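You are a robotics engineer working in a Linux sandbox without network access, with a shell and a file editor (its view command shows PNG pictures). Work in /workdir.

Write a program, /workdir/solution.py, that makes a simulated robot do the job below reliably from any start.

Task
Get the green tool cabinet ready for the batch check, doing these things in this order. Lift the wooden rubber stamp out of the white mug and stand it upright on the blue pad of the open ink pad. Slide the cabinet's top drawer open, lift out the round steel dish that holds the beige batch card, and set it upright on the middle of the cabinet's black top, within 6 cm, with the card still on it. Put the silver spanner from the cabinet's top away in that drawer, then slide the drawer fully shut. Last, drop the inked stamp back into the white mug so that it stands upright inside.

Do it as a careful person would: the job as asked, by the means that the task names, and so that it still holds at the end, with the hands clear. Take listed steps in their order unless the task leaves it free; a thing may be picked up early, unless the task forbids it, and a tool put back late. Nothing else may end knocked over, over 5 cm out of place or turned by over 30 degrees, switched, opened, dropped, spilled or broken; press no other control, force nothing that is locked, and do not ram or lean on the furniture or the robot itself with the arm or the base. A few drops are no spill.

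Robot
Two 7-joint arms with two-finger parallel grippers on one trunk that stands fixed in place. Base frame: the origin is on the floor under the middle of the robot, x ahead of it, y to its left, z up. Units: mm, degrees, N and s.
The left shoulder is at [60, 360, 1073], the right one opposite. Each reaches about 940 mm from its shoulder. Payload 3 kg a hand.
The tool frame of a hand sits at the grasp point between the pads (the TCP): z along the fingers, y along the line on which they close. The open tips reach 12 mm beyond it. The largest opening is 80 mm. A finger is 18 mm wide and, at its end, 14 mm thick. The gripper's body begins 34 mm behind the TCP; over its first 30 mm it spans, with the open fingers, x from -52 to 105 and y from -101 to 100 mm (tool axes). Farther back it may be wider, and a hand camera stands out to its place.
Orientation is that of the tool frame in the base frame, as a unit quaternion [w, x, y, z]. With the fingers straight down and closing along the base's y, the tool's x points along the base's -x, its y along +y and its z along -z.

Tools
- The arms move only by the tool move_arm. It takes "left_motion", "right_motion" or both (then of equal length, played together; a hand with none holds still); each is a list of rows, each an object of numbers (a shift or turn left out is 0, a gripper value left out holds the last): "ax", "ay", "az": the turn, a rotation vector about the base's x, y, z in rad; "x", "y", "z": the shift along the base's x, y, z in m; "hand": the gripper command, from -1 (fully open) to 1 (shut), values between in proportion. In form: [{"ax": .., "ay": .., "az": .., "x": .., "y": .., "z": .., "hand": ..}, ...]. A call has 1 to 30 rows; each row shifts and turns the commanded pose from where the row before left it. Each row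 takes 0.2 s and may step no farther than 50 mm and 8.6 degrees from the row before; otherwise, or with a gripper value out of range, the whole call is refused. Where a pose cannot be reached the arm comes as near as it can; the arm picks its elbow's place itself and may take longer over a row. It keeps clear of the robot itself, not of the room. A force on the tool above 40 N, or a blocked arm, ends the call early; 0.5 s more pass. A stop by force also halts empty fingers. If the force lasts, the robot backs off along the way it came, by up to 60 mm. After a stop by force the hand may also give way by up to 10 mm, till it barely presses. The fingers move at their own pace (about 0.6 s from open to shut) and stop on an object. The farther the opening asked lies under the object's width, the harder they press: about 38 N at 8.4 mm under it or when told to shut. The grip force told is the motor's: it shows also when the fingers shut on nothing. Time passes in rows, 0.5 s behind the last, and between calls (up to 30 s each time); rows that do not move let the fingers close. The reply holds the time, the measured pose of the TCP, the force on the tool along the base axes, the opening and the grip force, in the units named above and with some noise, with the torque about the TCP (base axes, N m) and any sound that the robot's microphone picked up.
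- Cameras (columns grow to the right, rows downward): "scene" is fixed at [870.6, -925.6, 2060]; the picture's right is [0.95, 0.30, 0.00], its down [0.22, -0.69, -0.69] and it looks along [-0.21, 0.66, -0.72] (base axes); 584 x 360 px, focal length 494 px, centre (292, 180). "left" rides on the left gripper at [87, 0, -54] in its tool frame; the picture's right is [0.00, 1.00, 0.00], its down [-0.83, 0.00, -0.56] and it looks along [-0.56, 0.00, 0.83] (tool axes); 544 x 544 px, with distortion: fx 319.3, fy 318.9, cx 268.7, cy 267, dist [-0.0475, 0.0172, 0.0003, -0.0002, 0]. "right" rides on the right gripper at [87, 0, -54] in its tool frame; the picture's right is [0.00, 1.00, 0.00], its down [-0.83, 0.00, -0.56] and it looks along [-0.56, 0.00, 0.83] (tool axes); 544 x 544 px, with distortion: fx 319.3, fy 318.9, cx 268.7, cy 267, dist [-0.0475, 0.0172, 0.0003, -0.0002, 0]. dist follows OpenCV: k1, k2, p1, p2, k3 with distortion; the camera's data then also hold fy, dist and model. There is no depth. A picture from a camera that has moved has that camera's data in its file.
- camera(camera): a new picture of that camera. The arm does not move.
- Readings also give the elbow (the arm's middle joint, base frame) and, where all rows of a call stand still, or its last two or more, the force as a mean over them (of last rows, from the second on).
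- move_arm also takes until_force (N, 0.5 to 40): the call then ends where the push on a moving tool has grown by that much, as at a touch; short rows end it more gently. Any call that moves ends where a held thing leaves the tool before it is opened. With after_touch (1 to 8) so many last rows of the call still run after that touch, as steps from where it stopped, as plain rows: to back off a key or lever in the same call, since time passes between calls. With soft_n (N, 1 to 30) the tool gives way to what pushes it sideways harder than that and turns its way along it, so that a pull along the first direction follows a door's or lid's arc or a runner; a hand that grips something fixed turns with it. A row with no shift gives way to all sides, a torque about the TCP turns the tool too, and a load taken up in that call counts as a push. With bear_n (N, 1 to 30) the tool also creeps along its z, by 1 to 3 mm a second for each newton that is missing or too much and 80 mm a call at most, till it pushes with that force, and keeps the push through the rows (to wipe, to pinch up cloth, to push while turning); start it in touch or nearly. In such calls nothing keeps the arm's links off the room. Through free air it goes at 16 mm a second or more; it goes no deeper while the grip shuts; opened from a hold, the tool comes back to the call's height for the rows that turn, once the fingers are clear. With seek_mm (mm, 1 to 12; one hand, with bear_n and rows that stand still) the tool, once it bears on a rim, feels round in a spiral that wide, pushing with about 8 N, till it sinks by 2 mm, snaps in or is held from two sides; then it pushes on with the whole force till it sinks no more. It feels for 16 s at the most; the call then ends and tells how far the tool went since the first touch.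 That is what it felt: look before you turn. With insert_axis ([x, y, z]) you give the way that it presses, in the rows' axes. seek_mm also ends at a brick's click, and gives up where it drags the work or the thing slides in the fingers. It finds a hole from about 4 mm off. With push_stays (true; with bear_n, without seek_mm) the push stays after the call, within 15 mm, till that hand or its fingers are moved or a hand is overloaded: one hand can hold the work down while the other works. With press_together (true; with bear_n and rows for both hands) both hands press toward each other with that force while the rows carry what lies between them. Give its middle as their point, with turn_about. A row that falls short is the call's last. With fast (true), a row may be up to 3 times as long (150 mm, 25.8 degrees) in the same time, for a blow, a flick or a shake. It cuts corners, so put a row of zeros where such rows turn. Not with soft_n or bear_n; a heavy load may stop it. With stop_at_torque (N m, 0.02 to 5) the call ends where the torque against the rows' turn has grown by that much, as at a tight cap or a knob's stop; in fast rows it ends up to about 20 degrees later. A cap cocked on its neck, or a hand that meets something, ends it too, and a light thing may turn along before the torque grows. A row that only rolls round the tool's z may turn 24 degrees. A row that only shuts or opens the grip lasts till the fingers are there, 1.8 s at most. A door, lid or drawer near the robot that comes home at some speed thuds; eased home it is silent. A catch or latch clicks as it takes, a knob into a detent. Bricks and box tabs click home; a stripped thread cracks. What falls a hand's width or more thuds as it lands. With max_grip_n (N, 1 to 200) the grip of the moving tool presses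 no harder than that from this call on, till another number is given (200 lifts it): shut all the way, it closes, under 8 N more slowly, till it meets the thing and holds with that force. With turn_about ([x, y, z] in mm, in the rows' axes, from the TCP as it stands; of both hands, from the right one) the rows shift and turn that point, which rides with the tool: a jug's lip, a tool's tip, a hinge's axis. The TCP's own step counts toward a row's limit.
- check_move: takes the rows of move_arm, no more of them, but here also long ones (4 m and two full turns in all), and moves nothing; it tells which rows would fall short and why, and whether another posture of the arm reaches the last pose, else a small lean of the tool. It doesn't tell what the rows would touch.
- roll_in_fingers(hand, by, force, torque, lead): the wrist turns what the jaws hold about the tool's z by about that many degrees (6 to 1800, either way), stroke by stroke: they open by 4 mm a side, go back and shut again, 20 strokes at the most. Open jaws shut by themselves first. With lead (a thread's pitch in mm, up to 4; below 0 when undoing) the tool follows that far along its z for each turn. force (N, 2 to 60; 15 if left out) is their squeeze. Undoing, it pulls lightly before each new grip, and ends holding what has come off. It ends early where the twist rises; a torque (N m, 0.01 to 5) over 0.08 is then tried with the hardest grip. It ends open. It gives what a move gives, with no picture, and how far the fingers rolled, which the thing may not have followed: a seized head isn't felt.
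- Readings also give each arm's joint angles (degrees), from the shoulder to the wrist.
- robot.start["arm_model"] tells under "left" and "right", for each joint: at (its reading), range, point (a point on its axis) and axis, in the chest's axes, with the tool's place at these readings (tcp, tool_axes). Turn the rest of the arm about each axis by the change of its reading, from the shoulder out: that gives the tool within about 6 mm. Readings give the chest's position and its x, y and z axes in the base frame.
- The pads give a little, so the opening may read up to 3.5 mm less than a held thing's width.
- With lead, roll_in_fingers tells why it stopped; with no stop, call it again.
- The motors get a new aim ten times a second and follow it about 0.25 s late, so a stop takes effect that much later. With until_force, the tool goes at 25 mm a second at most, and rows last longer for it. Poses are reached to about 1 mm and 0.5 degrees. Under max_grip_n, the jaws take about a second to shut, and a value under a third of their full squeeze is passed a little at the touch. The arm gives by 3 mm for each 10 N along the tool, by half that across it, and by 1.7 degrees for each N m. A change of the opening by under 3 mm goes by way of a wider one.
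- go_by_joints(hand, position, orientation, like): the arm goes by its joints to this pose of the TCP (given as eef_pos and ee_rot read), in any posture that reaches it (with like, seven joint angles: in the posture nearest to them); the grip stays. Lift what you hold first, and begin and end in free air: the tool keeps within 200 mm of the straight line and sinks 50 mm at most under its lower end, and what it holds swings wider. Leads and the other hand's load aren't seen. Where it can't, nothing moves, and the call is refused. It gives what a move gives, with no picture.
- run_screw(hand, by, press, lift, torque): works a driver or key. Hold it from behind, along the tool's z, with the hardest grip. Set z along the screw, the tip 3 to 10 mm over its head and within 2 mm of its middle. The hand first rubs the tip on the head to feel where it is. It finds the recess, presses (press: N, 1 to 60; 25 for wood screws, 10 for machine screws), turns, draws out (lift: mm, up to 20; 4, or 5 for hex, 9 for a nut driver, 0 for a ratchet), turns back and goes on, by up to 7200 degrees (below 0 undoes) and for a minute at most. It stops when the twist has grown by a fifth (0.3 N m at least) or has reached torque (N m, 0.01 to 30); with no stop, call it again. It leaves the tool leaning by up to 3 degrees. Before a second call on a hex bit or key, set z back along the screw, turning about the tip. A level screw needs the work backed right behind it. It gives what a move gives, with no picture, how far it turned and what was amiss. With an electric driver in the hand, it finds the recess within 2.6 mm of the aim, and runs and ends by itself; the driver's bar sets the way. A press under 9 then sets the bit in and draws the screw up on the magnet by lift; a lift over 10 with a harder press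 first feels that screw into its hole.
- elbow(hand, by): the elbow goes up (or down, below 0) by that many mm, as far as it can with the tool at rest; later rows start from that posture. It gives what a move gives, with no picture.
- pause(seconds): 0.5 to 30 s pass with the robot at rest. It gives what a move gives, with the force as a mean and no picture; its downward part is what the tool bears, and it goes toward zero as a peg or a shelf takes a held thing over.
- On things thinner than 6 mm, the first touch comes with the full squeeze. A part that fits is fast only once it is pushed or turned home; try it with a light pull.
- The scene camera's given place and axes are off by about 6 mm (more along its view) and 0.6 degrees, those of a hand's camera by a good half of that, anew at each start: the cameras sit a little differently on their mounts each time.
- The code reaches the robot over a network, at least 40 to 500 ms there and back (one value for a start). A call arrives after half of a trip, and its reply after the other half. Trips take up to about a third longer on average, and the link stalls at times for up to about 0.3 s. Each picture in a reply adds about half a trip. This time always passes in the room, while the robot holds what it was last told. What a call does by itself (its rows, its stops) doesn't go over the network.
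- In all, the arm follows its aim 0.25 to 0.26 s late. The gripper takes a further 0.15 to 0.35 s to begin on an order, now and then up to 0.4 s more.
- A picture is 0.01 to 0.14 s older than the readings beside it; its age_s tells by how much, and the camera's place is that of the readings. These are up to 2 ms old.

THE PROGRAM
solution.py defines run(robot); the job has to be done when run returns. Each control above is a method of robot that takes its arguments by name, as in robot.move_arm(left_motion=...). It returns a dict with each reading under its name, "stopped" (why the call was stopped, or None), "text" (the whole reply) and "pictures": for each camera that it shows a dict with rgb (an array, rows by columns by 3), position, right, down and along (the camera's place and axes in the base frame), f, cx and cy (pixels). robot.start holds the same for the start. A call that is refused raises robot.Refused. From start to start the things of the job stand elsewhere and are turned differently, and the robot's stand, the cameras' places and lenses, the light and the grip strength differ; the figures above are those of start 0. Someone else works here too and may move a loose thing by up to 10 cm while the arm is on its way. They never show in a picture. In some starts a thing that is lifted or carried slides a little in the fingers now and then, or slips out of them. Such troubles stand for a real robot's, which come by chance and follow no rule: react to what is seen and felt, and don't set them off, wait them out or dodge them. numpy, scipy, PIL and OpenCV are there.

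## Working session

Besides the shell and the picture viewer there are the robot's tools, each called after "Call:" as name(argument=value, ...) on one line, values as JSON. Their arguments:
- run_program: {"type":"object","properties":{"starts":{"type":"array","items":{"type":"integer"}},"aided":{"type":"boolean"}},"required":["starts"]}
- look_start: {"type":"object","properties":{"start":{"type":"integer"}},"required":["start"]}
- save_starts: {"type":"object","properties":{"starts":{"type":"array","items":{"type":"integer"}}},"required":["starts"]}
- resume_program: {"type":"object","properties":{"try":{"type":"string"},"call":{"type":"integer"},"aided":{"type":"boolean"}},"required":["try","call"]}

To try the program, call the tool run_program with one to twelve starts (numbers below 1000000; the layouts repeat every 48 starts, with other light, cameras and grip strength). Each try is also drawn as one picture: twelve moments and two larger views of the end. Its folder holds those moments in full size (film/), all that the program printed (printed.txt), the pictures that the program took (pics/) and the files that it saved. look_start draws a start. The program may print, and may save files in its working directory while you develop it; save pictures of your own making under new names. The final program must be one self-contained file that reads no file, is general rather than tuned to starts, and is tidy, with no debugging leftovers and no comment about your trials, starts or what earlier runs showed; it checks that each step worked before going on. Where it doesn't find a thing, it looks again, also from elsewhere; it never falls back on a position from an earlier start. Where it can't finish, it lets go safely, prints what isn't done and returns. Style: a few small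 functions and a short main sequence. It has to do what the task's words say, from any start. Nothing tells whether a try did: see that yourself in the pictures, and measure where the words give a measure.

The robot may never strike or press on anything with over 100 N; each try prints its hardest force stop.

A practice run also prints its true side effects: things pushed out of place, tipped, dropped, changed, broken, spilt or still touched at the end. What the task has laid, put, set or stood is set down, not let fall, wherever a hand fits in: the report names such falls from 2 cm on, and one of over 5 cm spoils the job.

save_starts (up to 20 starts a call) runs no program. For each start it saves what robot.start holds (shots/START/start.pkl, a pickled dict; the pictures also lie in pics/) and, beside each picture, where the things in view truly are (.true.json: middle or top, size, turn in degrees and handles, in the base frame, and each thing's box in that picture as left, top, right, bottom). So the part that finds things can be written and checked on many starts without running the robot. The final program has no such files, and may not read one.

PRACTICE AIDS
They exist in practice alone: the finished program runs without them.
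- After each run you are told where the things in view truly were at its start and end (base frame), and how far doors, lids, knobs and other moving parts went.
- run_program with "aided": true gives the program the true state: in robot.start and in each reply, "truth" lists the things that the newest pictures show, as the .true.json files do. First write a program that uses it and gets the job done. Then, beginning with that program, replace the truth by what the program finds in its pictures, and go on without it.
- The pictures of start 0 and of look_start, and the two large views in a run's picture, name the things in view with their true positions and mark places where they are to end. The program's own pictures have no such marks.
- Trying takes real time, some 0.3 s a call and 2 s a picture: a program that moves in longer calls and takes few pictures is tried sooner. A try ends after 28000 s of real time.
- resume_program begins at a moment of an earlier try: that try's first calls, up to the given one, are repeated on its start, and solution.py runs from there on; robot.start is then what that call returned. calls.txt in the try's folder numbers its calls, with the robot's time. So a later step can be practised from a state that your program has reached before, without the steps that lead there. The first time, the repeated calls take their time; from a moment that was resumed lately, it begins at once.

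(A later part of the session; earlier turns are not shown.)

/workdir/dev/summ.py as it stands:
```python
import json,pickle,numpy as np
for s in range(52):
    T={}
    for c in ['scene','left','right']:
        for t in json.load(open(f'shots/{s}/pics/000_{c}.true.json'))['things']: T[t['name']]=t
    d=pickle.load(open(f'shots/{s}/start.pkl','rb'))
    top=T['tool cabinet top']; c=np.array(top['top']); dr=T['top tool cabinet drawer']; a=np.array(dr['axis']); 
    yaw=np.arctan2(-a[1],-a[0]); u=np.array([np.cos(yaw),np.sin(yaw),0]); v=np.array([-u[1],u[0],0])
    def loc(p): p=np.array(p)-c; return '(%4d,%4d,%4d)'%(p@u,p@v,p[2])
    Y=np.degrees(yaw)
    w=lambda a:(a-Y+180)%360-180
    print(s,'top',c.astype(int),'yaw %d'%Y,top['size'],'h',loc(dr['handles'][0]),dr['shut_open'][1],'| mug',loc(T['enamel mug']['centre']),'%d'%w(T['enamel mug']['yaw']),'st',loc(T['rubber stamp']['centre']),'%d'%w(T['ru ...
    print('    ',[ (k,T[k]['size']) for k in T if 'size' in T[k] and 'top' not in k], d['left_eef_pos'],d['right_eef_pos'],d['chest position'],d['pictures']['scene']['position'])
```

View /workdir/dev/scene0.png

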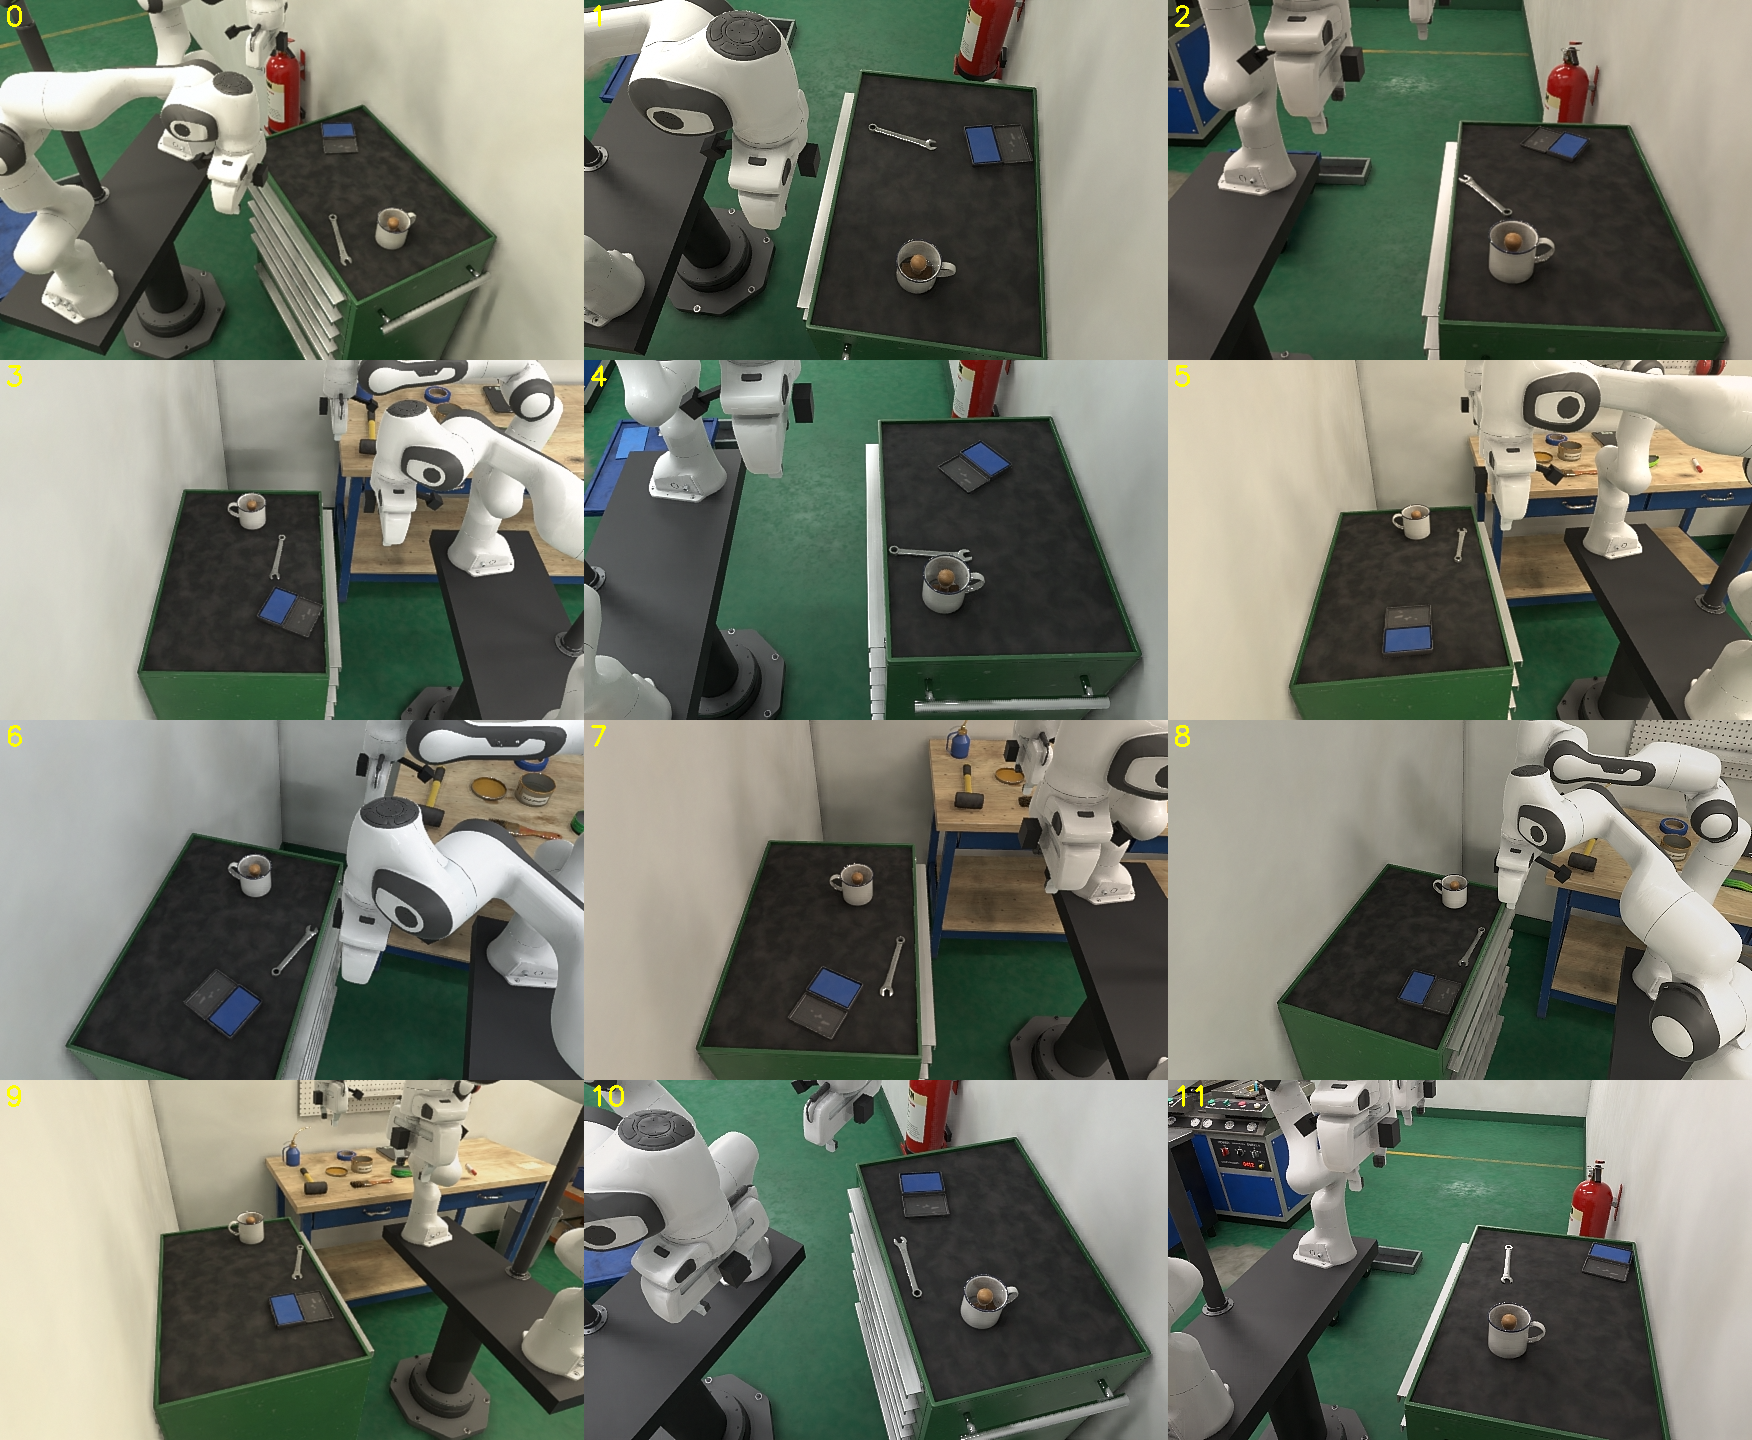

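View /workdir/dev/scene1.png

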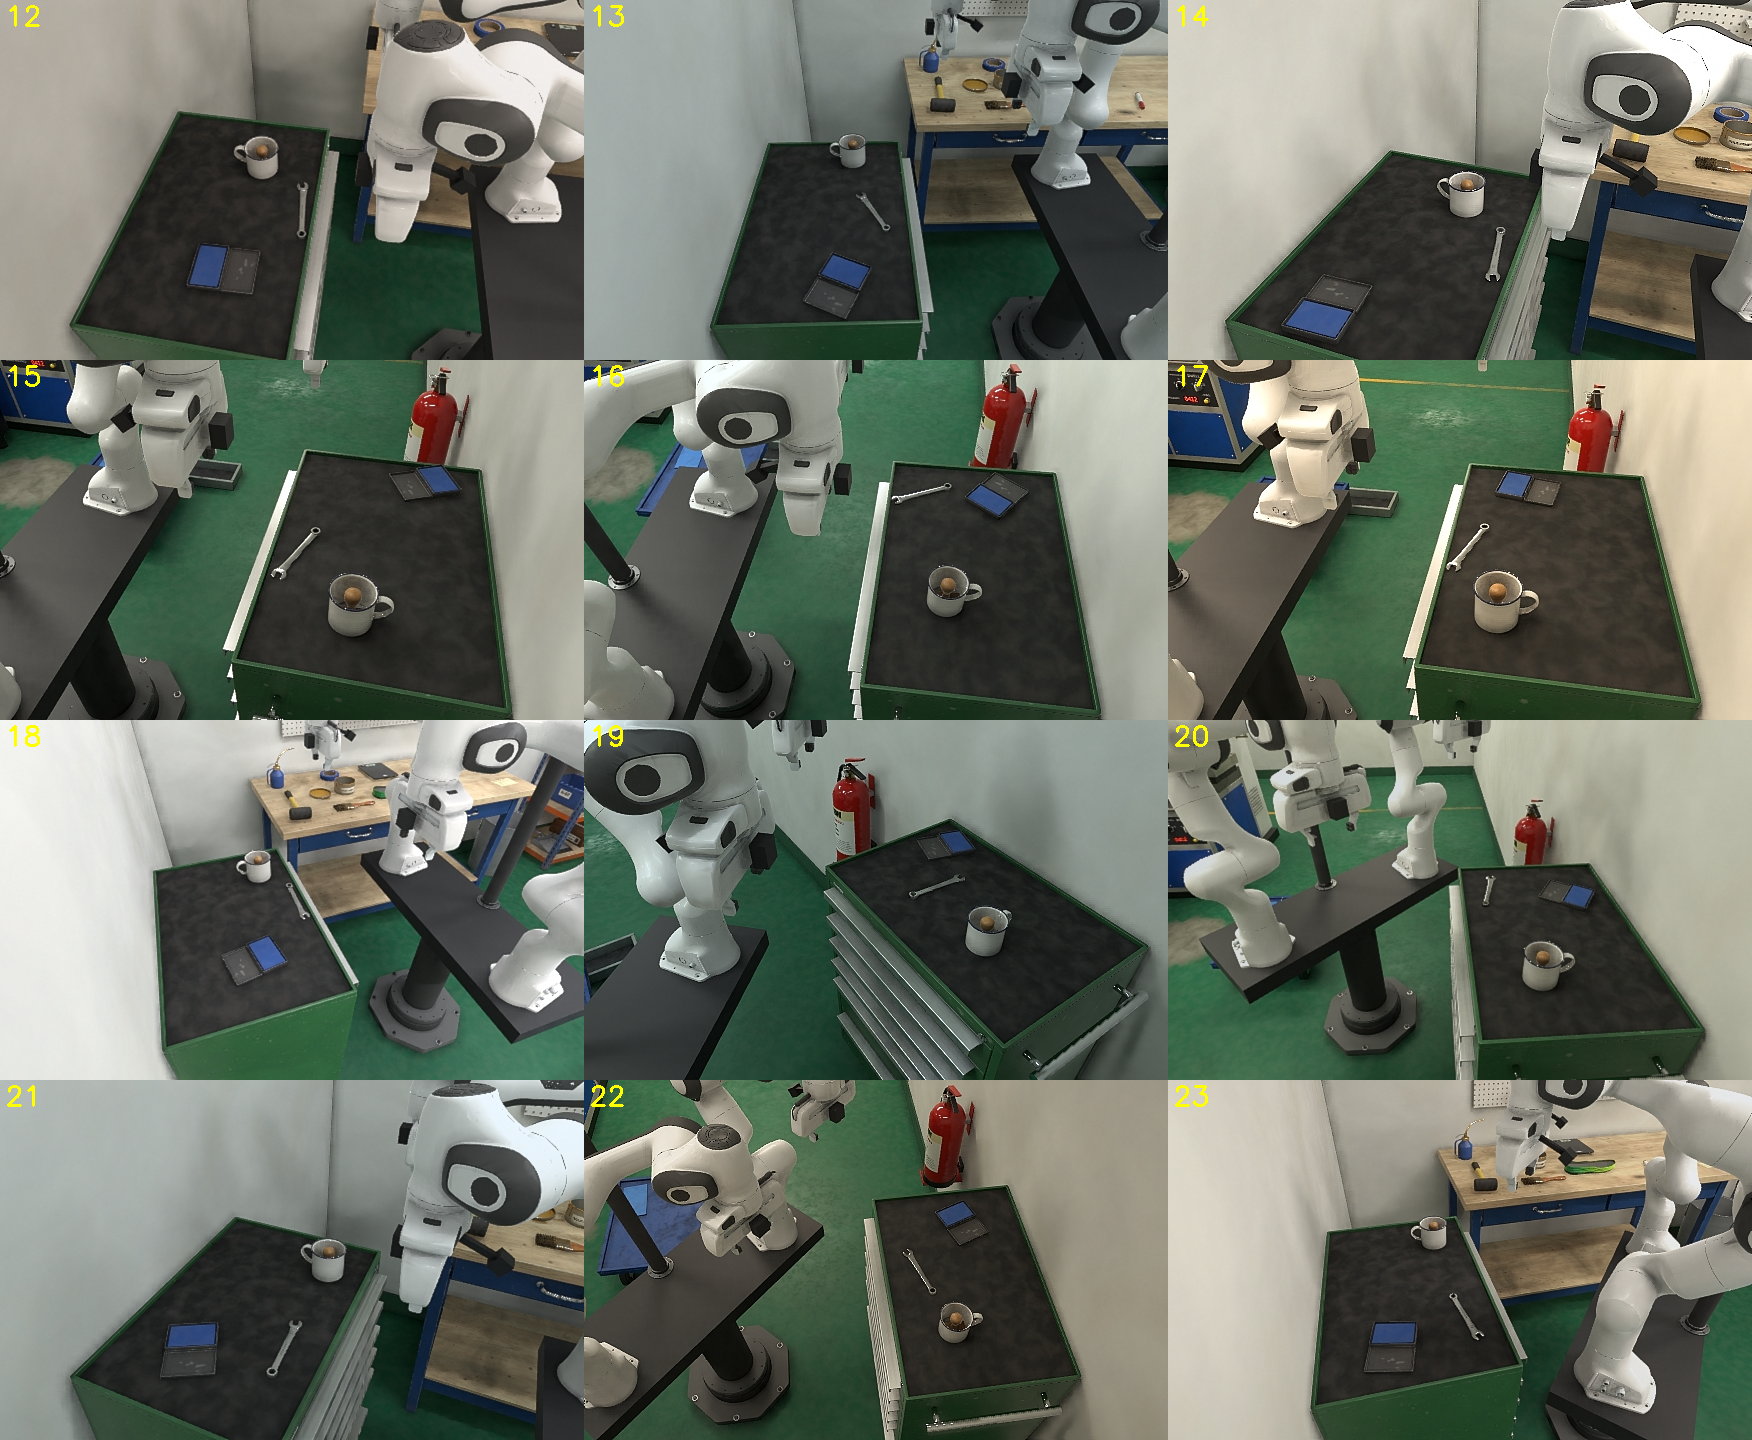

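```bash
cd /workdir; python3 dev/summ.py | grep '^  ' | sed 's/.*)\]//' | head -52; python3 dev/summ.py | grep '^  ' | sed 's/)\].*//' | sort | uniq -c; cat > dev/mont2.py <<'E'
import pickle,numpy as np,cv2
ims=[]
for s in [1,7,10,19,40,47]:
    d=pickle.load(open(f'shots/{s}/start.pkl','rb'))
    for c in ['left','right']:
        im=d['pictures'][c]['rgb'][:,:,::-1].copy()
        print(s,c,im.shape,d['pictures'][c]['f'],d['pictures'][c].get('dist'))
        im=cv2.resize(im,(440,440))
        cv2.putText(im,str(s)+c,(5,25),0,0.9,(0,255,255),2)
        ims.append(im)
cv2.imwrite(f'dev/hand.png',np.vstack([np.hstack(ims[i*4:i*4+4]) for i in range(3)]))
E
python3 dev/mont2.py
```

```text
 [471.5, 114.9, 1354.7] [552.5, -269.0, 1275.2] [-0.0, -0.0, 1073.0] [ 870.6 -925.6 2060. ]
 [539.1, 175.5, 1332.1] [574.1, -306.1, 1298.5] [0.1, 0.1, 1072.9] [ 754.6 -649.8 1904.7]
 [574.5, 178.0, 1282.6] [486.1, -243.0, 1305.2] [-0.1, 0.1, 1073.3] [ 696.3 -855.3 1620.3]
 [481.9, 55.8, 1297.2] [559.5, -387.3, 1254.0] [-0.1, -0.1, 1073.0] [ 679.   832.  2047.1]
 [448.7, 184.5, 1348.8] [442.9, -198.4, 1359.5] [-0.0, 0.2, 1073.1] [ 562.4 -715.8 1804.4]
 [612.8, 211.8, 1283.4] [583.8, -291.3, 1269.4] [-0.1, -0.1, 1072.9] [ 746.6  810.2 1645.2]
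 [478.8, 78.0, 1291.4] [523.5, -347.1, 1264.1] [-0.0, -0.1, 1072.9] [ 470.4  523.3 1943.2]
 [508.1, 209.1, 1330.2] [462.7, -146.7, 1285.2] [0.2, -0.2, 1073.0] [ 762.7  743.7 1789.5]
 [480.3, 66.6, 1335.0] [545.1, -308.8, 1308.4] [-0.1, -0.0, 1073.2] [ 322.5  927.1 2021.4]
 [557.4, 206.9, 1322.4] [561.6, -274.3, 1311.9] [-0.1, 0.0, 1073.1] [1002.4  852.8 1601.3]
 [368.5, 452.4, 1272.5] [404.1, 72.4, 1270.0] [0.2, 0.1, 1072.9] [ 805.9 -161.3 1881.3]
 [443.5, 197.0, 1316.8] [514.7, -261.5, 1360.1] [-0.2, -0.1, 1073.1] [ 804.8 -886.5 1641.5]
 [512.2, 195.8, 1331.2] [518.3, -216.0, 1285.8] [0.2, 0.0, 1073.0] [ 580.7  636.9 1876.5]
 [494.9, 166.3, 1350.0] [579.6, -283.7, 1300.0] [-0.1, 0.1, 1073.2] [ 806.3  789.2 1737.3]
 [491.4, 149.8, 1253.0] [543.0, -394.9, 1275.4] [0.2, -0.1, 1073.1] [ 450.1  725.9 1649.3]
 [640.2, 250.7, 1251.8] [539.4, -195.7, 1296.5] [-0.0, 0.0, 1073.1] [ 780.1 -724.1 1687.8]
 [477.8, 214.0, 1277.7] [513.1, -180.8, 1305.4] [-0.2, 0.0, 1073.2] [ 671.2 -693.5 1845.3]
 [631.5, 268.6, 1280.6] [476.9, -242.2, 1261.2] [-0.0, 0.0, 1073.0] [ 746.5 -831.2 1646. ]
 [472.9, 209.0, 1281.7] [504.0, -269.6, 1305.6] [0.1, 0.0, 1073.1] [ 938.3  745.4 1690.7]
 [366.9, 445.3, 1335.0] [407.9, 46.8, 1309.1] [0.1, 0.2, 1073.0] [ 699.  -411.8 1712.9]
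 [443.0, 197.6, 1354.0] [466.9, -257.2, 1274.0] [0.2, -0.1, 1073.1] [1163.7 -632.5 1624.9]
 [474.2, 102.7, 1276.7] [562.4, -302.0, 1278.7] [-0.1, -0.1, 1073.1] [ 431.3  674.2 1722.3]
 [321.8, 405.1, 1350.7] [406.7, 55.1, 1327.2] [0.0, -0.1, 1073.0] [1033.3 -298.9 2194. ]
 [347.3, 414.3, 1314.1] [483.9, 28.9, 1261.1] [0.0, 0.1, 1073.2] [  77.  1133.9 1661.4]
 [476.1, 227.5, 1296.0] [490.0, -183.2, 1315.8] [-0.1, 0.1, 1072.8] [1185.  -910.1 1863.4]
 [481.1, 63.1, 1307.9] [410.0, -345.2, 1257.1] [0.2, 0.1, 1073.0] [  456.8 -1032.3  2057.4]
 [598.5, 166.0, 1279.3] [423.2, -328.6, 1305.8] [0.0, -0.2, 1073.0] [ 739.3 -693.2 1878.8]
 [534.0, 105.3, 1279.4] [446.3, -280.1, 1335.4] [-0.0, -0.0, 1073.0] [ 800.3 -775.5 1832.6]
 [469.3, 122.5, 1335.6] [564.7, -262.9, 1303.8] [0.1, 0.1, 1072.9] [  145.2 -1094.3  1845.9]
 [421.6, 462.9, 1280.2] [402.6, 80.9, 1265.8] [0.0, 0.1, 1073.2] [ 875.  -560.4 1923. ]
 [329.7, 465.1, 1308.4] [332.6, 47.6, 1361.0] [0.0, 0.0, 1073.1] [ 483.3 -351.3 2196.3]
 [450.9, 178.7, 1353.1] [508.3, -261.0, 1337.0] [0.0, 0.1, 1072.8] [ 452.3  465.  1905.6]
 [459.7, 155.5, 1354.2] [491.1, -178.6, 1285.4] [-0.1, -0.0, 1073.0] [ 656.3  607.2 1906.3]
 [516.5, 185.5, 1269.0] [559.5, -369.1, 1353.7] [-0.0, -0.1, 1073.0] [ 787.2  828.3 2089.2]
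 [480.7, 61.5, 1348.3] [445.7, -287.8, 1316.0] [0.0, 0.1, 1073.0] [ 301.6  716.  2194.1]
 [549.1, 170.8, 1310.9] [528.8, -373.5, 1252.2] [-0.1, -0.1, 1073.0] [ 867.2  782.3 1656.3]
 [469.2, 123.8, 1353.3] [451.7, -366.2, 1336.2] [-0.1, -0.0, 1073.1] [  354.4 -1132.7  1861. ]
 [480.5, 66.7, 1331.4] [535.7, -415.8, 1352.6] [0.1, 0.1, 1072.7] [  33.6 -659.4 1643.6]
 [472.3, 111.8, 1310.1] [421.4, -240.6, 1355.3] [-0.2, -0.1, 1072.9] [ 893.4 1282.1 2192.8]
 [558.4, 133.5, 1283.7] [497.3, -324.3, 1301.8] [-0.1, -0.1, 1072.9] [ 170.8 -735.4 1605.2]
 [474.9, 100.3, 1304.4] [425.3, -324.2, 1280.6] [-0.0, 0.1, 1073.1] [  926.3 -1415.6  2189.7]
 [374.9, 440.7, 1311.5] [480.4, 66.3, 1297.0] [0.1, 0.0, 1073.0] [ 799.7 -132.9 1880.2]
 [474.4, 101.5, 1296.6] [401.8, -319.6, 1336.8] [0.0, -0.0, 1073.1] [ 114.  -756.1 1667.4]
 [547.3, 99.2, 1306.2] [490.7, -442.2, 1276.1] [-0.1, 0.2, 1072.8] [ 260.7  613.9 1627.1]
 [492.2, 166.6, 1308.6] [450.3, -248.9, 1265.8] [0.3, 0.0, 1073.0] [ 796.4 -807.7 1650.1]
 [496.2, 156.2, 1276.4] [452.9, -319.2, 1279.4] [-0.0, 0.1, 1073.0] [ 425.3 -954.6 1605.2]
 [466.4, 133.3, 1288.6] [578.2, -296.2, 1339.7] [-0.1, -0.2, 1073.1] [ 606.3 -860.  1686.6]
 [332.3, 513.0, 1294.9] [485.0, 15.8, 1262.8] [-0.0, -0.1, 1072.9] [1050.8  280.8 1891.3]
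 [472.5, 109.2, 1352.1] [477.2, -275.8, 1293.2] [0.0, 0.1, 1072.9] [ 888.4 -556.7 1894.8]
 [565.9, 177.0, 1325.2] [434.5, -215.9, 1341.6] [0.2, 0.3, 1073.0] [ 130.6 -767.4 1570. ]
 [463.1, 144.6, 1354.4] [533.0, -229.9, 1265.4] [-0.2, 0.0, 1072.9] [ 902.3  569.3 1896.5]
 [579.0, 118.2, 1265.0] [516.9, -349.4, 1324.0] [-0.1, 0.0, 1072.9] [ 135.7 -689.5 1673.4]
     19      [('rubber stamp', [62.0, 32.0, 78.0]), ('ink pad', [110.0, 144.0, 16.0]), ('spanner', [174.0, 30.0, 9.0]), ('enamel mug', [118.0, 86.0, 80.0]
     33      [('rubber stamp', [62.0, 32.0, 78.0]), ('ink pad', [96.0, 58.0]), ('spanner', [174.0, 30.0, 9.0]), ('enamel mug', [118.0, 86.0, 80.0]
1 left (544, 544, 3) 319.3 [-0.0475  0.0172  0.0003 -0.0002  0.    ]
1 right (544, 544, 3) 319.3 [-0.0475  0.0172  0.0003 -0.0002  0.    ]
7 left (544, 544, 3) 319.3 [-0.0475  0.0172  0.0003 -0.0002  0.    ]
7 right (544, 544, 3) 319.3 [-0.0475  0.0172  0.0003 -0.0002  0.    ]
10 left (544, 544, 3) 319.3 [-0.0475  0.0172  0.0003 -0.0002  0.    ]
10 right (544, 544, 3) 319.3 [-0.0475  0.0172  0.0003 -0.0002  0.    ]
19 left (544, 544, 3) 319.3 [-0.0475  0.0172  0.0003 -0.0002  0.    ]
19 right (544, 544, 3) 319.3 [-0.0475  0.0172  0.0003 -0.0002  0.    ]
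40 left (544, 544, 3) 319.3 [-0.0475  0.0172  0.0003 -0.0002  0.    ]
40 right (544, 544, 3) 319.3 [-0.0475  0.0172  0.0003 -0.0002  0.    ]
47 left (544, 544, 3) 319.3 [-0.0475  0.0172  0.0003 -0.0002  0.    ]
47 right (544, 544, 3) 319.3 [-0.0475  0.0172  0.0003 -0.0002  0.    ]
```

View /workdir/dev/hand.png

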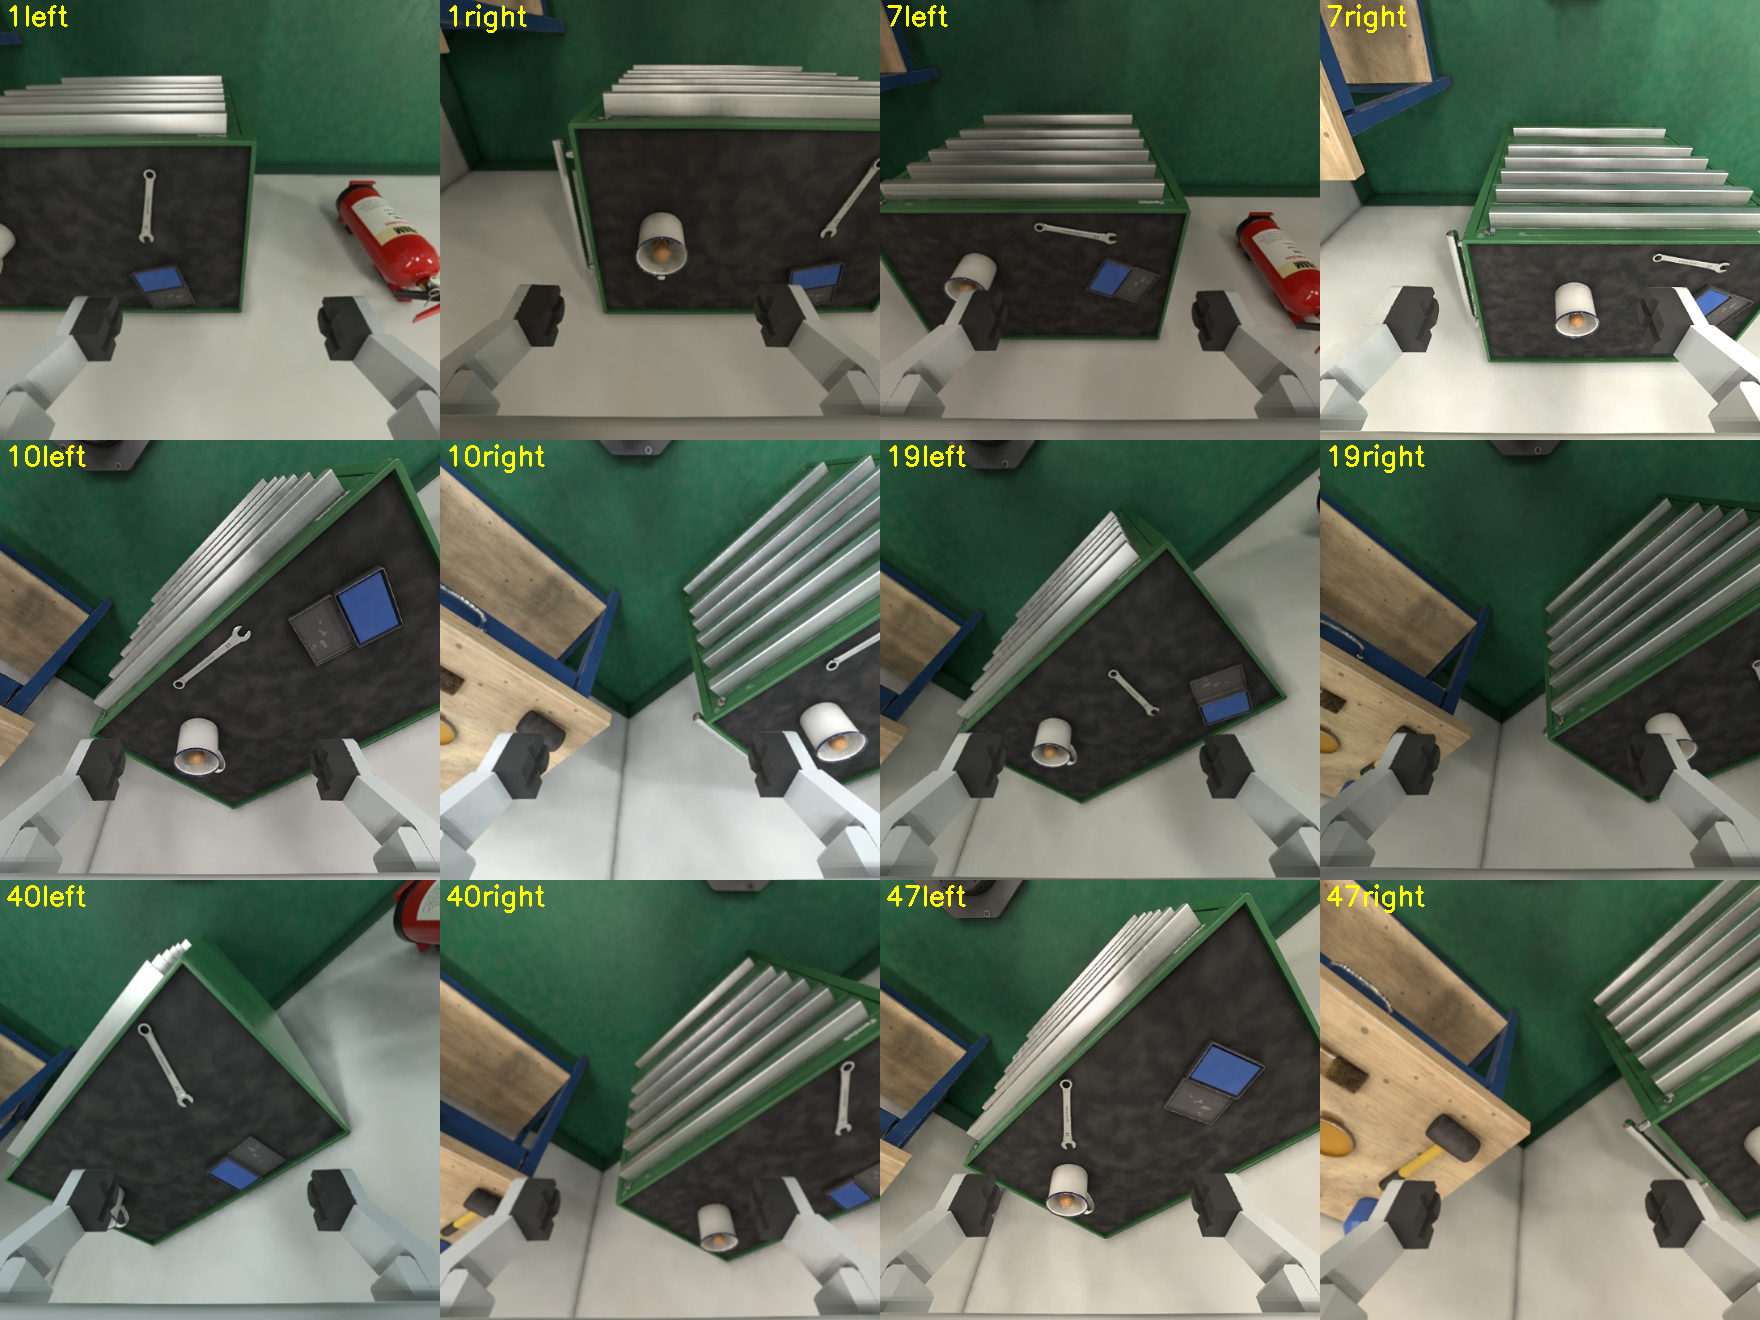

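```bash
cd /workdir; cat > dev/common.py <<'E'
import json,pickle,numpy as np
def truth(s):
    T={}
    for c in ['scene','left','right']:
        for t in json.load(open(f'/workdir/shots/{s}/pics/000_{c}.true.json'))['things']:
            n=t['name']
            if n=='ink pad' and 'centre' in t: n='ink pad whole'
            T[n]=t
    return T
def start(s): return pickle.load(open(f'/workdir/shots/{s}/start.pkl','rb'))
E
cat > dev/reach.py <<'E'
from common import *
S={'L':np.array([60,360]),'R':np.array([60,-360])}
for s in range(48):
    T=truth(s)
    f=lambda p:'%4d/%4d'%tuple(np.linalg.norm(np.array(p[:2])-S[h]) for h in 'LR')
    print(s,'stamp',f(T['rubber stamp']['centre']),'pad',f(T['ink pad']['top']),'mid',f(T['tool cabinet top']['top']),'span',f(T['spanner']['centre']),'handle',f(T['top tool cabinet drawer']['handles'][0]),'dyaw',(T['ink pad']['yaw']-T['rubber stamp']['yaw']+90)%180-90)
E
cd dev; python3 reach.py
```

```text
0 stamp  910/ 873 pad  567/ 907 mid  735/ 844 span  819/ 732 handle  665/ 588 dyaw -25.0
1 stamp  984/ 732 pad  914/ 944 mid  886/ 801 span  735/ 774 handle  676/ 560 dyaw -76.0
2 stamp  897/ 719 pad  869/1035 mid  884/ 884 span  737/ 750 handle  654/ 654 dyaw 60.0
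3 stamp  997/ 750 pad  732/ 767 mid  886/ 801 span  833/ 696 handle  676/ 560 dyaw 66.0
4 stamp  852/ 662 pad  806/ 952 mid  839/ 839 span  775/ 679 handle  612/ 612 dyaw -54.0
5 stamp  916/ 743 pad  760/ 961 mid  839/ 839 span  765/ 642 handle  612/ 612 dyaw 0.0
6 stamp  959/ 748 pad  709/ 818 mid  861/ 818 span  727/ 647 handle  643/ 584 dyaw 69.0
7 stamp  898/ 842 pad  829/1013 mid  912/ 950 span  715/ 864 handle  671/ 723 dyaw -24.0
8 stamp  939/ 694 pad  699/ 811 mid  861/ 818 span  721/ 626 handle  643/ 584 dyaw -90.0
9 stamp  963/ 807 pad  789/ 947 mid  912/ 950 span  772/ 763 handle  671/ 723 dyaw 88.0
10 stamp  659/1015 pad  492/1105 mid  628/1107 span  475/ 925 handle  405/ 854 dyaw -9.0
11 stamp  882/ 710 pad  929/1078 mid  861/ 818 span  696/ 800 handle  643/ 584 dyaw -12.0
12 stamp  906/ 765 pad  819/ 946 mid  884/ 884 span  733/ 690 handle  654/ 654 dyaw -87.0
13 stamp  963/ 807 pad  808/1010 mid  912/ 950 span  794/ 835 handle  671/ 723 dyaw -25.0
14 stamp  888/ 708 pad  839/1016 mid  861/ 818 span  710/ 649 handle  643/ 584 dyaw 2.0
15 stamp  879/ 746 pad  879/1109 mid  818/ 861 span  688/ 688 handle  584/ 643 dyaw -66.0
16 stamp  839/ 731 pad  813/ 979 mid  839/ 839 span  634/ 847 handle  612/ 612 dyaw -36.0
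17 stamp  860/ 673 pad  667/ 894 mid  839/ 839 span  684/ 675 handle  612/ 612 dyaw 79.0
18 stamp  886/ 705 pad  784/ 914 mid  884/ 884 span  721/ 690 handle  654/ 654 dyaw -79.0
19 stamp  731/1012 pad  747/1273 mid  703/1084 span  630/1075 handle  515/ 823 dyaw 72.0
20 stamp  932/ 893 pad  757/1006 mid  803/ 903 span  559/ 737 handle  721/ 650 dyaw 56.0
21 stamp  916/ 692 pad  912/ 983 mid  906/ 865 span  749/ 783 handle  682/ 627 dyaw 28.0
22 stamp  761/1014 pad  622/1155 mid  703/1084 span  580/ 964 handle  515/ 823 dyaw 21.0
23 stamp  611/ 910 pad  573/1156 mid  583/1059 span  396/ 974 handle  369/ 807 dyaw -12.0
24 stamp  934/ 856 pad  632/ 941 mid  735/ 844 span  576/ 703 handle  665/ 588 dyaw -7.0
25 stamp  933/ 662 pad  869/ 949 mid  886/ 801 span  768/ 587 handle  676/ 560 dyaw 73.0
26 stamp  889/ 657 pad  792/ 904 mid  861/ 818 span  740/ 652 handle  643/ 584 dyaw 25.0
27 stamp  913/ 700 pad  820/ 957 mid  886/ 801 span  815/ 633 handle  676/ 560 dyaw 12.0
28 stamp  905/ 702 pad  743/ 882 mid  861/ 818 span  731/ 688 handle  643/ 584 dyaw -13.0
29 stamp  626/ 965 pad  685/1245 mid  583/1059 span  490/ 875 handle  369/ 807 dyaw 29.0
30 stamp  636/1018 pad  723/1323 mid  628/1107 span  472/ 944 handle  405/ 854 dyaw -29.0
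31 stamp  878/ 712 pad  819/1003 mid  861/ 818 span  811/ 871 handle  643/ 584 dyaw 3.0
32 stamp  819/ 675 pad  798/ 998 mid  818/ 861 span  649/ 728 handle  584/ 643 dyaw -82.0
33 stamp  880/ 644 pad  820/ 960 mid  861/ 818 span  661/ 759 handle  643/ 584 dyaw -62.0
34 stamp  903/ 703 pad  666/ 795 mid  861/ 818 span  745/ 619 handle  643/ 584 dyaw 77.0
35 stamp  906/ 702 pad  793/ 970 mid  839/ 839 span  706/ 664 handle  612/ 612 dyaw 89.0
36 stamp  940/ 752 pad  842/ 871 mid  929/ 848 span  794/ 678 handle  713/ 604 dyaw -44.0
37 stamp  968/ 659 pad  811/ 918 mid  913/ 786 span  893/ 663 handle  711/ 538 dyaw -5.0
38 stamp  891/ 707 pad  749/ 897 mid  861/ 818 span  675/ 667 handle  643/ 584 dyaw 48.0
39 stamp  959/ 748 pad  730/ 817 mid  929/ 848 span  819/ 748 handle  713/ 604 dyaw 21.0
40 stamp 1043/ 913 pad  844/ 958 mid  856/ 836 span  640/ 658 handle  812/ 600 dyaw 4.0
41 stamp  661/ 927 pad  641/1173 mid  607/1048 span  516/ 913 handle  405/ 792 dyaw 24.0
42 stamp  930/ 696 pad  916/ 992 mid  886/ 801 span  779/ 714 handle  676/ 560 dyaw -60.0
43 stamp  918/ 641 pad  784/ 819 mid  886/ 801 span  750/ 647 handle  676/ 560 dyaw 1.0
44 stamp  899/ 768 pad  680/ 891 mid  884/ 884 span  765/ 719 handle  654/ 654 dyaw -76.0
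45 stamp  921/ 698 pad  757/ 919 mid  886/ 801 span  734/ 690 handle  676/ 560 dyaw -9.0
46 stamp  883/ 710 pad  836/1002 mid  861/ 818 span  716/ 779 handle  643/ 584 dyaw -83.0
47 stamp  678/1053 pad  539/1157 mid  609/1120 span  506/ 955 handle  375/ 871 dyaw 22.0
```

```bash
cd /workdir; cat > dev/base.py <<'E'
import numpy as np, cv2, pickle
from scipy.spatial.transform import Rotation as Rot
def quat2R(q): return Rot.from_quat([q[1],q[2],q[3],q[0]]).as_matrix()
def R2quat(R):
    q=Rot.from_matrix(R).as_quat(); return [float(q[3]),float(q[0]),float(q[1]),float(q[2])]
def Rz(a): return Rot.from_euler('z',a,degrees=True).as_matrix()
def Ry(a): return Rot.from_euler('y',a,degrees=True).as_matrix()
DOWN=np.diag([-1.,1,-1])
def tool(az,lean,roll=0):
    "fingers lean toward azimuth az; roll 0: camera on the near side"
    return Rz(az)@Ry(-lean)@DOWN@Rz(roll)
class Bot:
    def __init__(s,robot): s.r=robot; s.last=robot.start; s.n=0
    def pose(s,h): return np.array(s.last[h+'_eef_pos'],float),quat2R(s.last[h+'_ee_rot'])
    def rows(s,h,way,grip=None,step=45,turn=8):
        p,R=s.pose(h); rows=[]
        for q,Q in way:
            q=p if q is None else np.array(q,float); Q=R if Q is None else Q
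            rv=Rot.from_matrix(Q@R.T).as_rotvec(); d=q-p
            n=int(max(1,np.ceil(np.linalg.norm(d)/step),np.ceil(np.degrees(np.linalg.norm(rv))/turn)))
            for i in range(n):
                r=dict(zip(('x','y','z','ax','ay','az'),map(float,np.r_[d/1000/n,rv/n])))
                if grip is not None: r['hand']=float(np.clip(1-grip/40,-1,1))
                rows.append(r)
            p,R=q,Q
        return rows
    def move(s,h,*way,grip=None,step=45,turn=8,**kw):
        rows=s.rows(h,way,grip,step,turn)
        for i in range(0,len(rows),30):
            s.last=s.r.move_arm(**{h+'_motion':rows[i:i+30]},**kw)
            if s.last['stopped']: break
        s.say(h,way[-1])
        return s.last
    def say(s,h,w=(None,None)):
        L=s.last; p,R=s.pose(h)
        e='' if w[0] is None else 'err %.1f'%np.linalg.norm(p-w[0])
        if w[1] is not None: e+=' rot %.1f'%np.degrees(Rot.from_matrix(R@w[1].T).magnitude())
        print(L['clock'],h,p,e,'F',L[h+'_wrist_force'],'open',L[h+'_opening'],L[h+'_finger_force'],'q',L[h+'_joint angles'],L['stopped'],list(L.get('pictures',{})))
    def grip(s,h,w,**kw):
        s.last=s.r.move_arm(**{h+'_motion':[{'hand':float(np.clip(1-w/40,-1,1))}]},**kw); s.say(h)
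    def cam(s,c,name=None):
        r=s.r.camera(camera=c); pic=r['pictures'][c]
        if name: pickle.dump((pic,r.get('truth')),open(name+'.pkl','wb'))
        return pic
def look_pose(target,az,elev,dist,flip=False):
    "pose whose camera looks at target along azimuth az, elev deg below level"
    a,e=np.radians(az),np.radians(elev)
    along=np.array([np.cos(a)*np.cos(e),np.sin(a)*np.cos(e),-np.sin(e)])
    right=np.array([-np.sin(a),np.cos(a),0])*(-1 if flip else 1)
    down=np.cross(along,right)
    C=np.array([[0,1,0],[-.8273,0,-.5617],[-.5617,0,.8273]]).T
    R=np.array([right,down,along]).T@C.T
    return np.array(target)-along*dist-R@np.array([87,0,-54.]),R
E
cat > dev/ex1.py <<'E'
def run(robot):
    b=Bot(robot)
    T={t['name']:t for t in robot.start['truth']}
    st=np.array(T['rubber stamp']['centre']); hd=np.array(T['top tool cabinet drawer']['handles'][0])
    r=b.move('right',(st+[0,0,150],tool(0,0)))
    print(r['text'])
    b.cam('right','a0')
    b.move('right',(st+[0,0,80],tool(0,0)),grip=44)
    b.cam('right','a1')
    b.move('right',(st+[87,0,120],tool(0,0)))
    b.cam('right','a2')
    b.move('right',(st+[0,0,150],tool(0,0)))
    # left: look at the pull from its end
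    b.move('left',([430,330,1100],tool(0,0)))
    p,R=look_pose(hd+[0,290,0],-75,50,170)
    print(p)
    b.move('left',(p+[0,0,80],R),(p,R))
    b.cam('left','a3')
    p,R=look_pose(hd+[0,290,0],-60,15,190)
    print(p)
    b.move('left',(p,R))
    b.cam('left','a4')
    b.cam('scene','a5')
E
cat dev/base.py dev/ex1.py > solution.py
```

```text
(no output)
```

Call:
run_program(starts=[4], aided=true)

```text
start 4: the program ran to its end; ended at 15 s after 13 calls; force stops 0; side effects: none; picture: runs/004_start4/film.png
truly, at the start (base frame, mm): rubber stamp middle [703.0, -200.0, 1003.0], turned 0.0 degrees; ink pad top [846.0, 178.0, 974.0], turned 126.0 degrees; top tool cabinet drawer middle [719.0, 0.0, 872.0], slid to 0.0 (shut 0.0, open 375.0); tool cabinet top top [818.0, 0.0, 960.0], turned -90.0 degrees; spanner middle [687.0, -97.0, 964.0], turned -6.0 degrees; enamel mug middle [718.0, -200.0, 1000.0], turned 0.0 degrees
truly, at the end (base frame, mm): rubber stamp middle [703.0, -200.0, 1003.0], turned 0.0 degrees; top tool cabinet drawer middle [719.0, 0.0, 872.0], slid to 0.0 (shut 0.0, open 375.0); tool cabinet top top [818.0, 0.0, 960.0], turned -90.0 degrees; spanner middle [687.0, -97.0, 964.0], turned -6.0 degrees; enamel mug middle [718.0, -200.0, 1000.0], turned 0.0 degrees; ink pad middle [817.0, 157.0, 968.0], turned 126.0 degrees; second tool cabinet drawer middle [719.0, 0.0, 779.0], slid to 0.0 (shut 0.0, open 375.0)
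truly, parts that move: top tool cabinet drawer slides from 0 (shut) to 375 (open) mm: 0 at the start, 0 to 0 on the way, 0 at the end; second tool cabinet drawer slides from 0 (shut) to 375 (open) mm: 0 at the start, 0 to 0 on the way, 0 at the end; third tool cabinet drawer slides from 0 (shut) to 375 (open) mm: 0 at the start, 0 to 0 on the way, 0 at the end
2.9 right [ 703.7 -200.1 1153.9] err 1.1 rot 0.0 F [-0.5, 0.5, -0.1] open 79.8 0.0 q [7.6, 19.6, 7.9, 80.2, -2.7, 80.4, 15.5] None []
clock: 2.9
left_eef_pos: [448.7, 184.5, 1348.8]
left_ee_rot: [0.0, 0.0, 1.0, 0.0]
left_wrist_force: [-0.1, 0.2, 0.0]
left_wrist_torque: [-0.02, 0.01, -0.02]
left_opening: 79.9
left_finger_force: 0.0
left_joint angles: [12.4, -18.7, 9.0, 96.9, 2.9, 101.6, 21.5]
left_elbow: [37.2, 351.1, 1399.5]
right_eef_pos: [703.7, -200.1, 1153.9]
right_ee_rot: [0.0, 0.0, 1.0, 0.0]
right_wrist_force: [-0.5, 0.5, -0.1]
right_wrist_torque: [0.0, 0.02, 0.02]
right_opening: 79.8
right_finger_force: 0.0
right_joint angles: [7.6, 19.6, 7.9, 80.2, -2.7, 80.4, 15.5]
right_elbow: [238.6, -323.2, 1341.6]
right joints allow a turn about the tool's z of: [100.0, -230.0]
chest position: [-0.0, 0.2, 1073.1]
chest axes: [[1.0, 0.0, 0.0], [0.0, 1.0, 0.0], [0.0, 0.0, 1.0]]
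4.7 right [ 701.8 -200.8 1082.6] err 1.5 rot 0.0 F [-0.1, 0.3, -0.1] open 44.3 0.1 q [7.4, 19.8, 7.7, 90.3, -2.8, 70.1, 15.6] None []
6.2 right [ 791.  -198.9 1122.3] err 1.6 rot 0.0 F [1.0, -0.2, -0.2] open 44.3 0.1 q [9.2, 43.3, 6.6, 46.8, -4.5, 90.1, 13.9] None []
8.3 right [ 703.  -198.9 1152.4] err 1.3 rot 0.0 F [0.2, 0.1, 0.0] open 44.3 0.1 q [7.9, 19.5, 7.7, 80.4, -2.6, 80.3, 15.6] None []
10.2 left [ 430.2  330.8 1100.4] err 0.9 rot 0.1 F [0.0, 0.4, -0.4] open 79.9 0.1 q [6.9, -32.8, -2.2, 146.1, -1.2, 66.7, 5.5] None []
[551.53651746 306.6579436  997.33794669]
13.2 left [551.1 307.7 997.7] err 1.2 rot 0.2 F [-0.9, -0.4, 0.4] open 79.9 0.0 q [21.2, -4.7, -16.5, 136.1, 5.9, 46.6, -74.4] None []
[514.80345119 361.35451563 977.18948053]
15.0 left [515.  359.9 977.2] err 1.5 rot 0.4 F [0.2, 0.4, 0.3] open 79.9 0.0 q [23.7, -12.1, -31.6, 150.3, 57.4, 37.6, -114.2] None []
```

```bash
cd /workdir; ls runs/004_start4 runs/004_start4/*/; cat runs/004_start4/calls.txt | cut -c1-200; cat > dev/m.py <<'E'
import sys,cv2,numpy as np
# m.py out cols size files...
out,cols,size=sys.argv[1],int(sys.argv[2]),int(sys.argv[3]); ims=[]
for f in sys.argv[4:]:
    im=cv2.imread(f); k=size/max(im.shape[:2]); im=cv2.resize(im,None,fx=k,fy=k,interpolation=cv2.INTER_AREA if k<1 else cv2.INTER_CUBIC)
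    c=np.zeros((size,size,3),np.uint8); c[:im.shape[0],:im.shape[1]]=im[:size,:size]
    cv2.putText(c,f.split('/')[-1][:-4],(4,16),0,0.5,(0,255,255),1); ims.append(c)
while len(ims)%cols: ims.append(np.zeros_like(ims[0]))
cv2.imwrite(out,np.vstack([np.hstack(ims[i:i+cols]) for i in range(0,len(ims),cols)]))
E
python3 dev/m.py dev/v.png 3 544 runs/004_start4/pics/00[1-9]*.png
```

```text
runs/004_start4:
a0.pkl
a1.pkl
a2.pkl
a3.pkl
a4.pkl
a5.pkl
calls.txt
film
film.png
pics
printed.txt
solution.py

runs/004_start4/film/:
00_0s.png
01_0s.png
02_6s.png
03_6s.png
04_6s.png
05_13s.png
06_13s.png
07_15s.png
08_15s.png
09_15s.png
10_15s.png
11_15s.png

runs/004_start4/pics/:
000_left.json
000_left.png
000_right.json
000_right.png
000_scene.json
000_scene.png
002_right.json
002_right.png
004_right.json
004_right.png
007_right.json
007_right.png
012_left.json
012_left.png
014_left.json
014_left.png
015_scene.json
015_scene.png
1 2.9 s move_arm
2 3.0 s camera
3 4.7 s move_arm
4 4.8 s camera
5 6.2 s move_arm
6 6.3 s camera
7 8.3 s move_arm
8 10.2 s move_arm
9 13.2 s move_arm
10 13.3 s camera
11 15.0 s move_arm
12 15.1 s camera
13 15.2 s camera
```

View /workdir/dev/v.png

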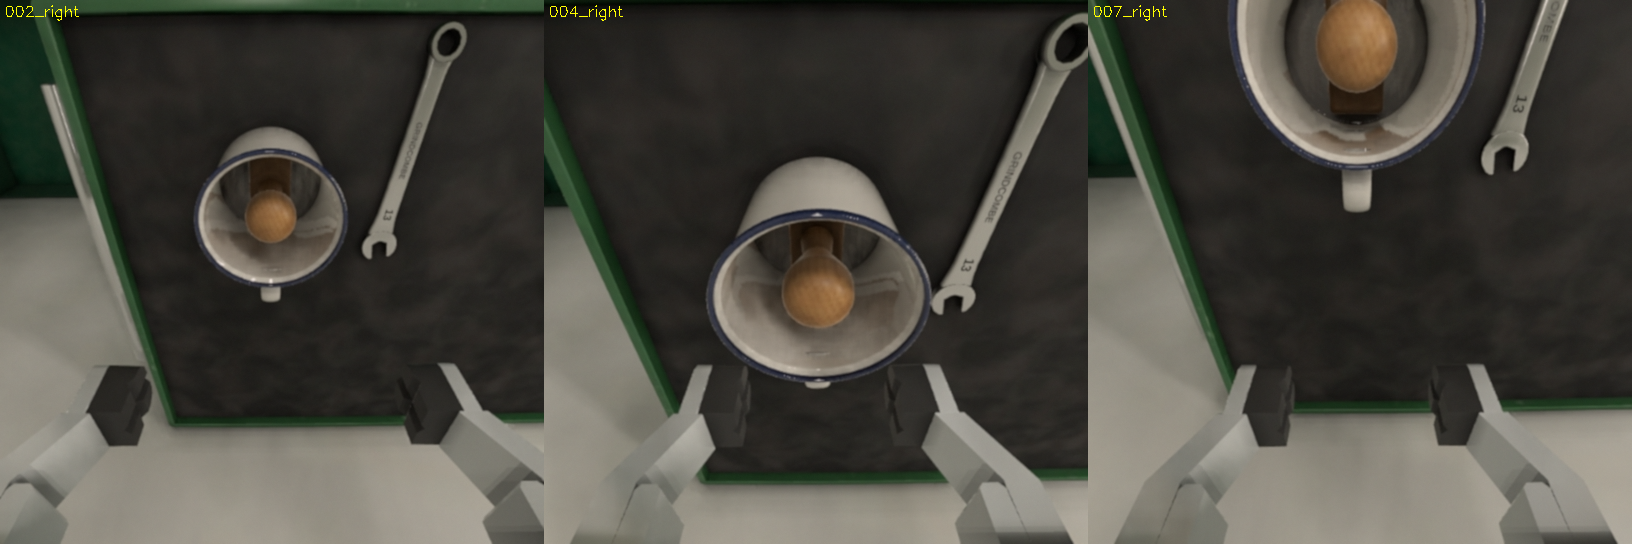

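```bash
cd /workdir; python3 dev/m.py dev/v.png 3 640 runs/004_start4/pics/01*.png
```

```text
(no output)
```

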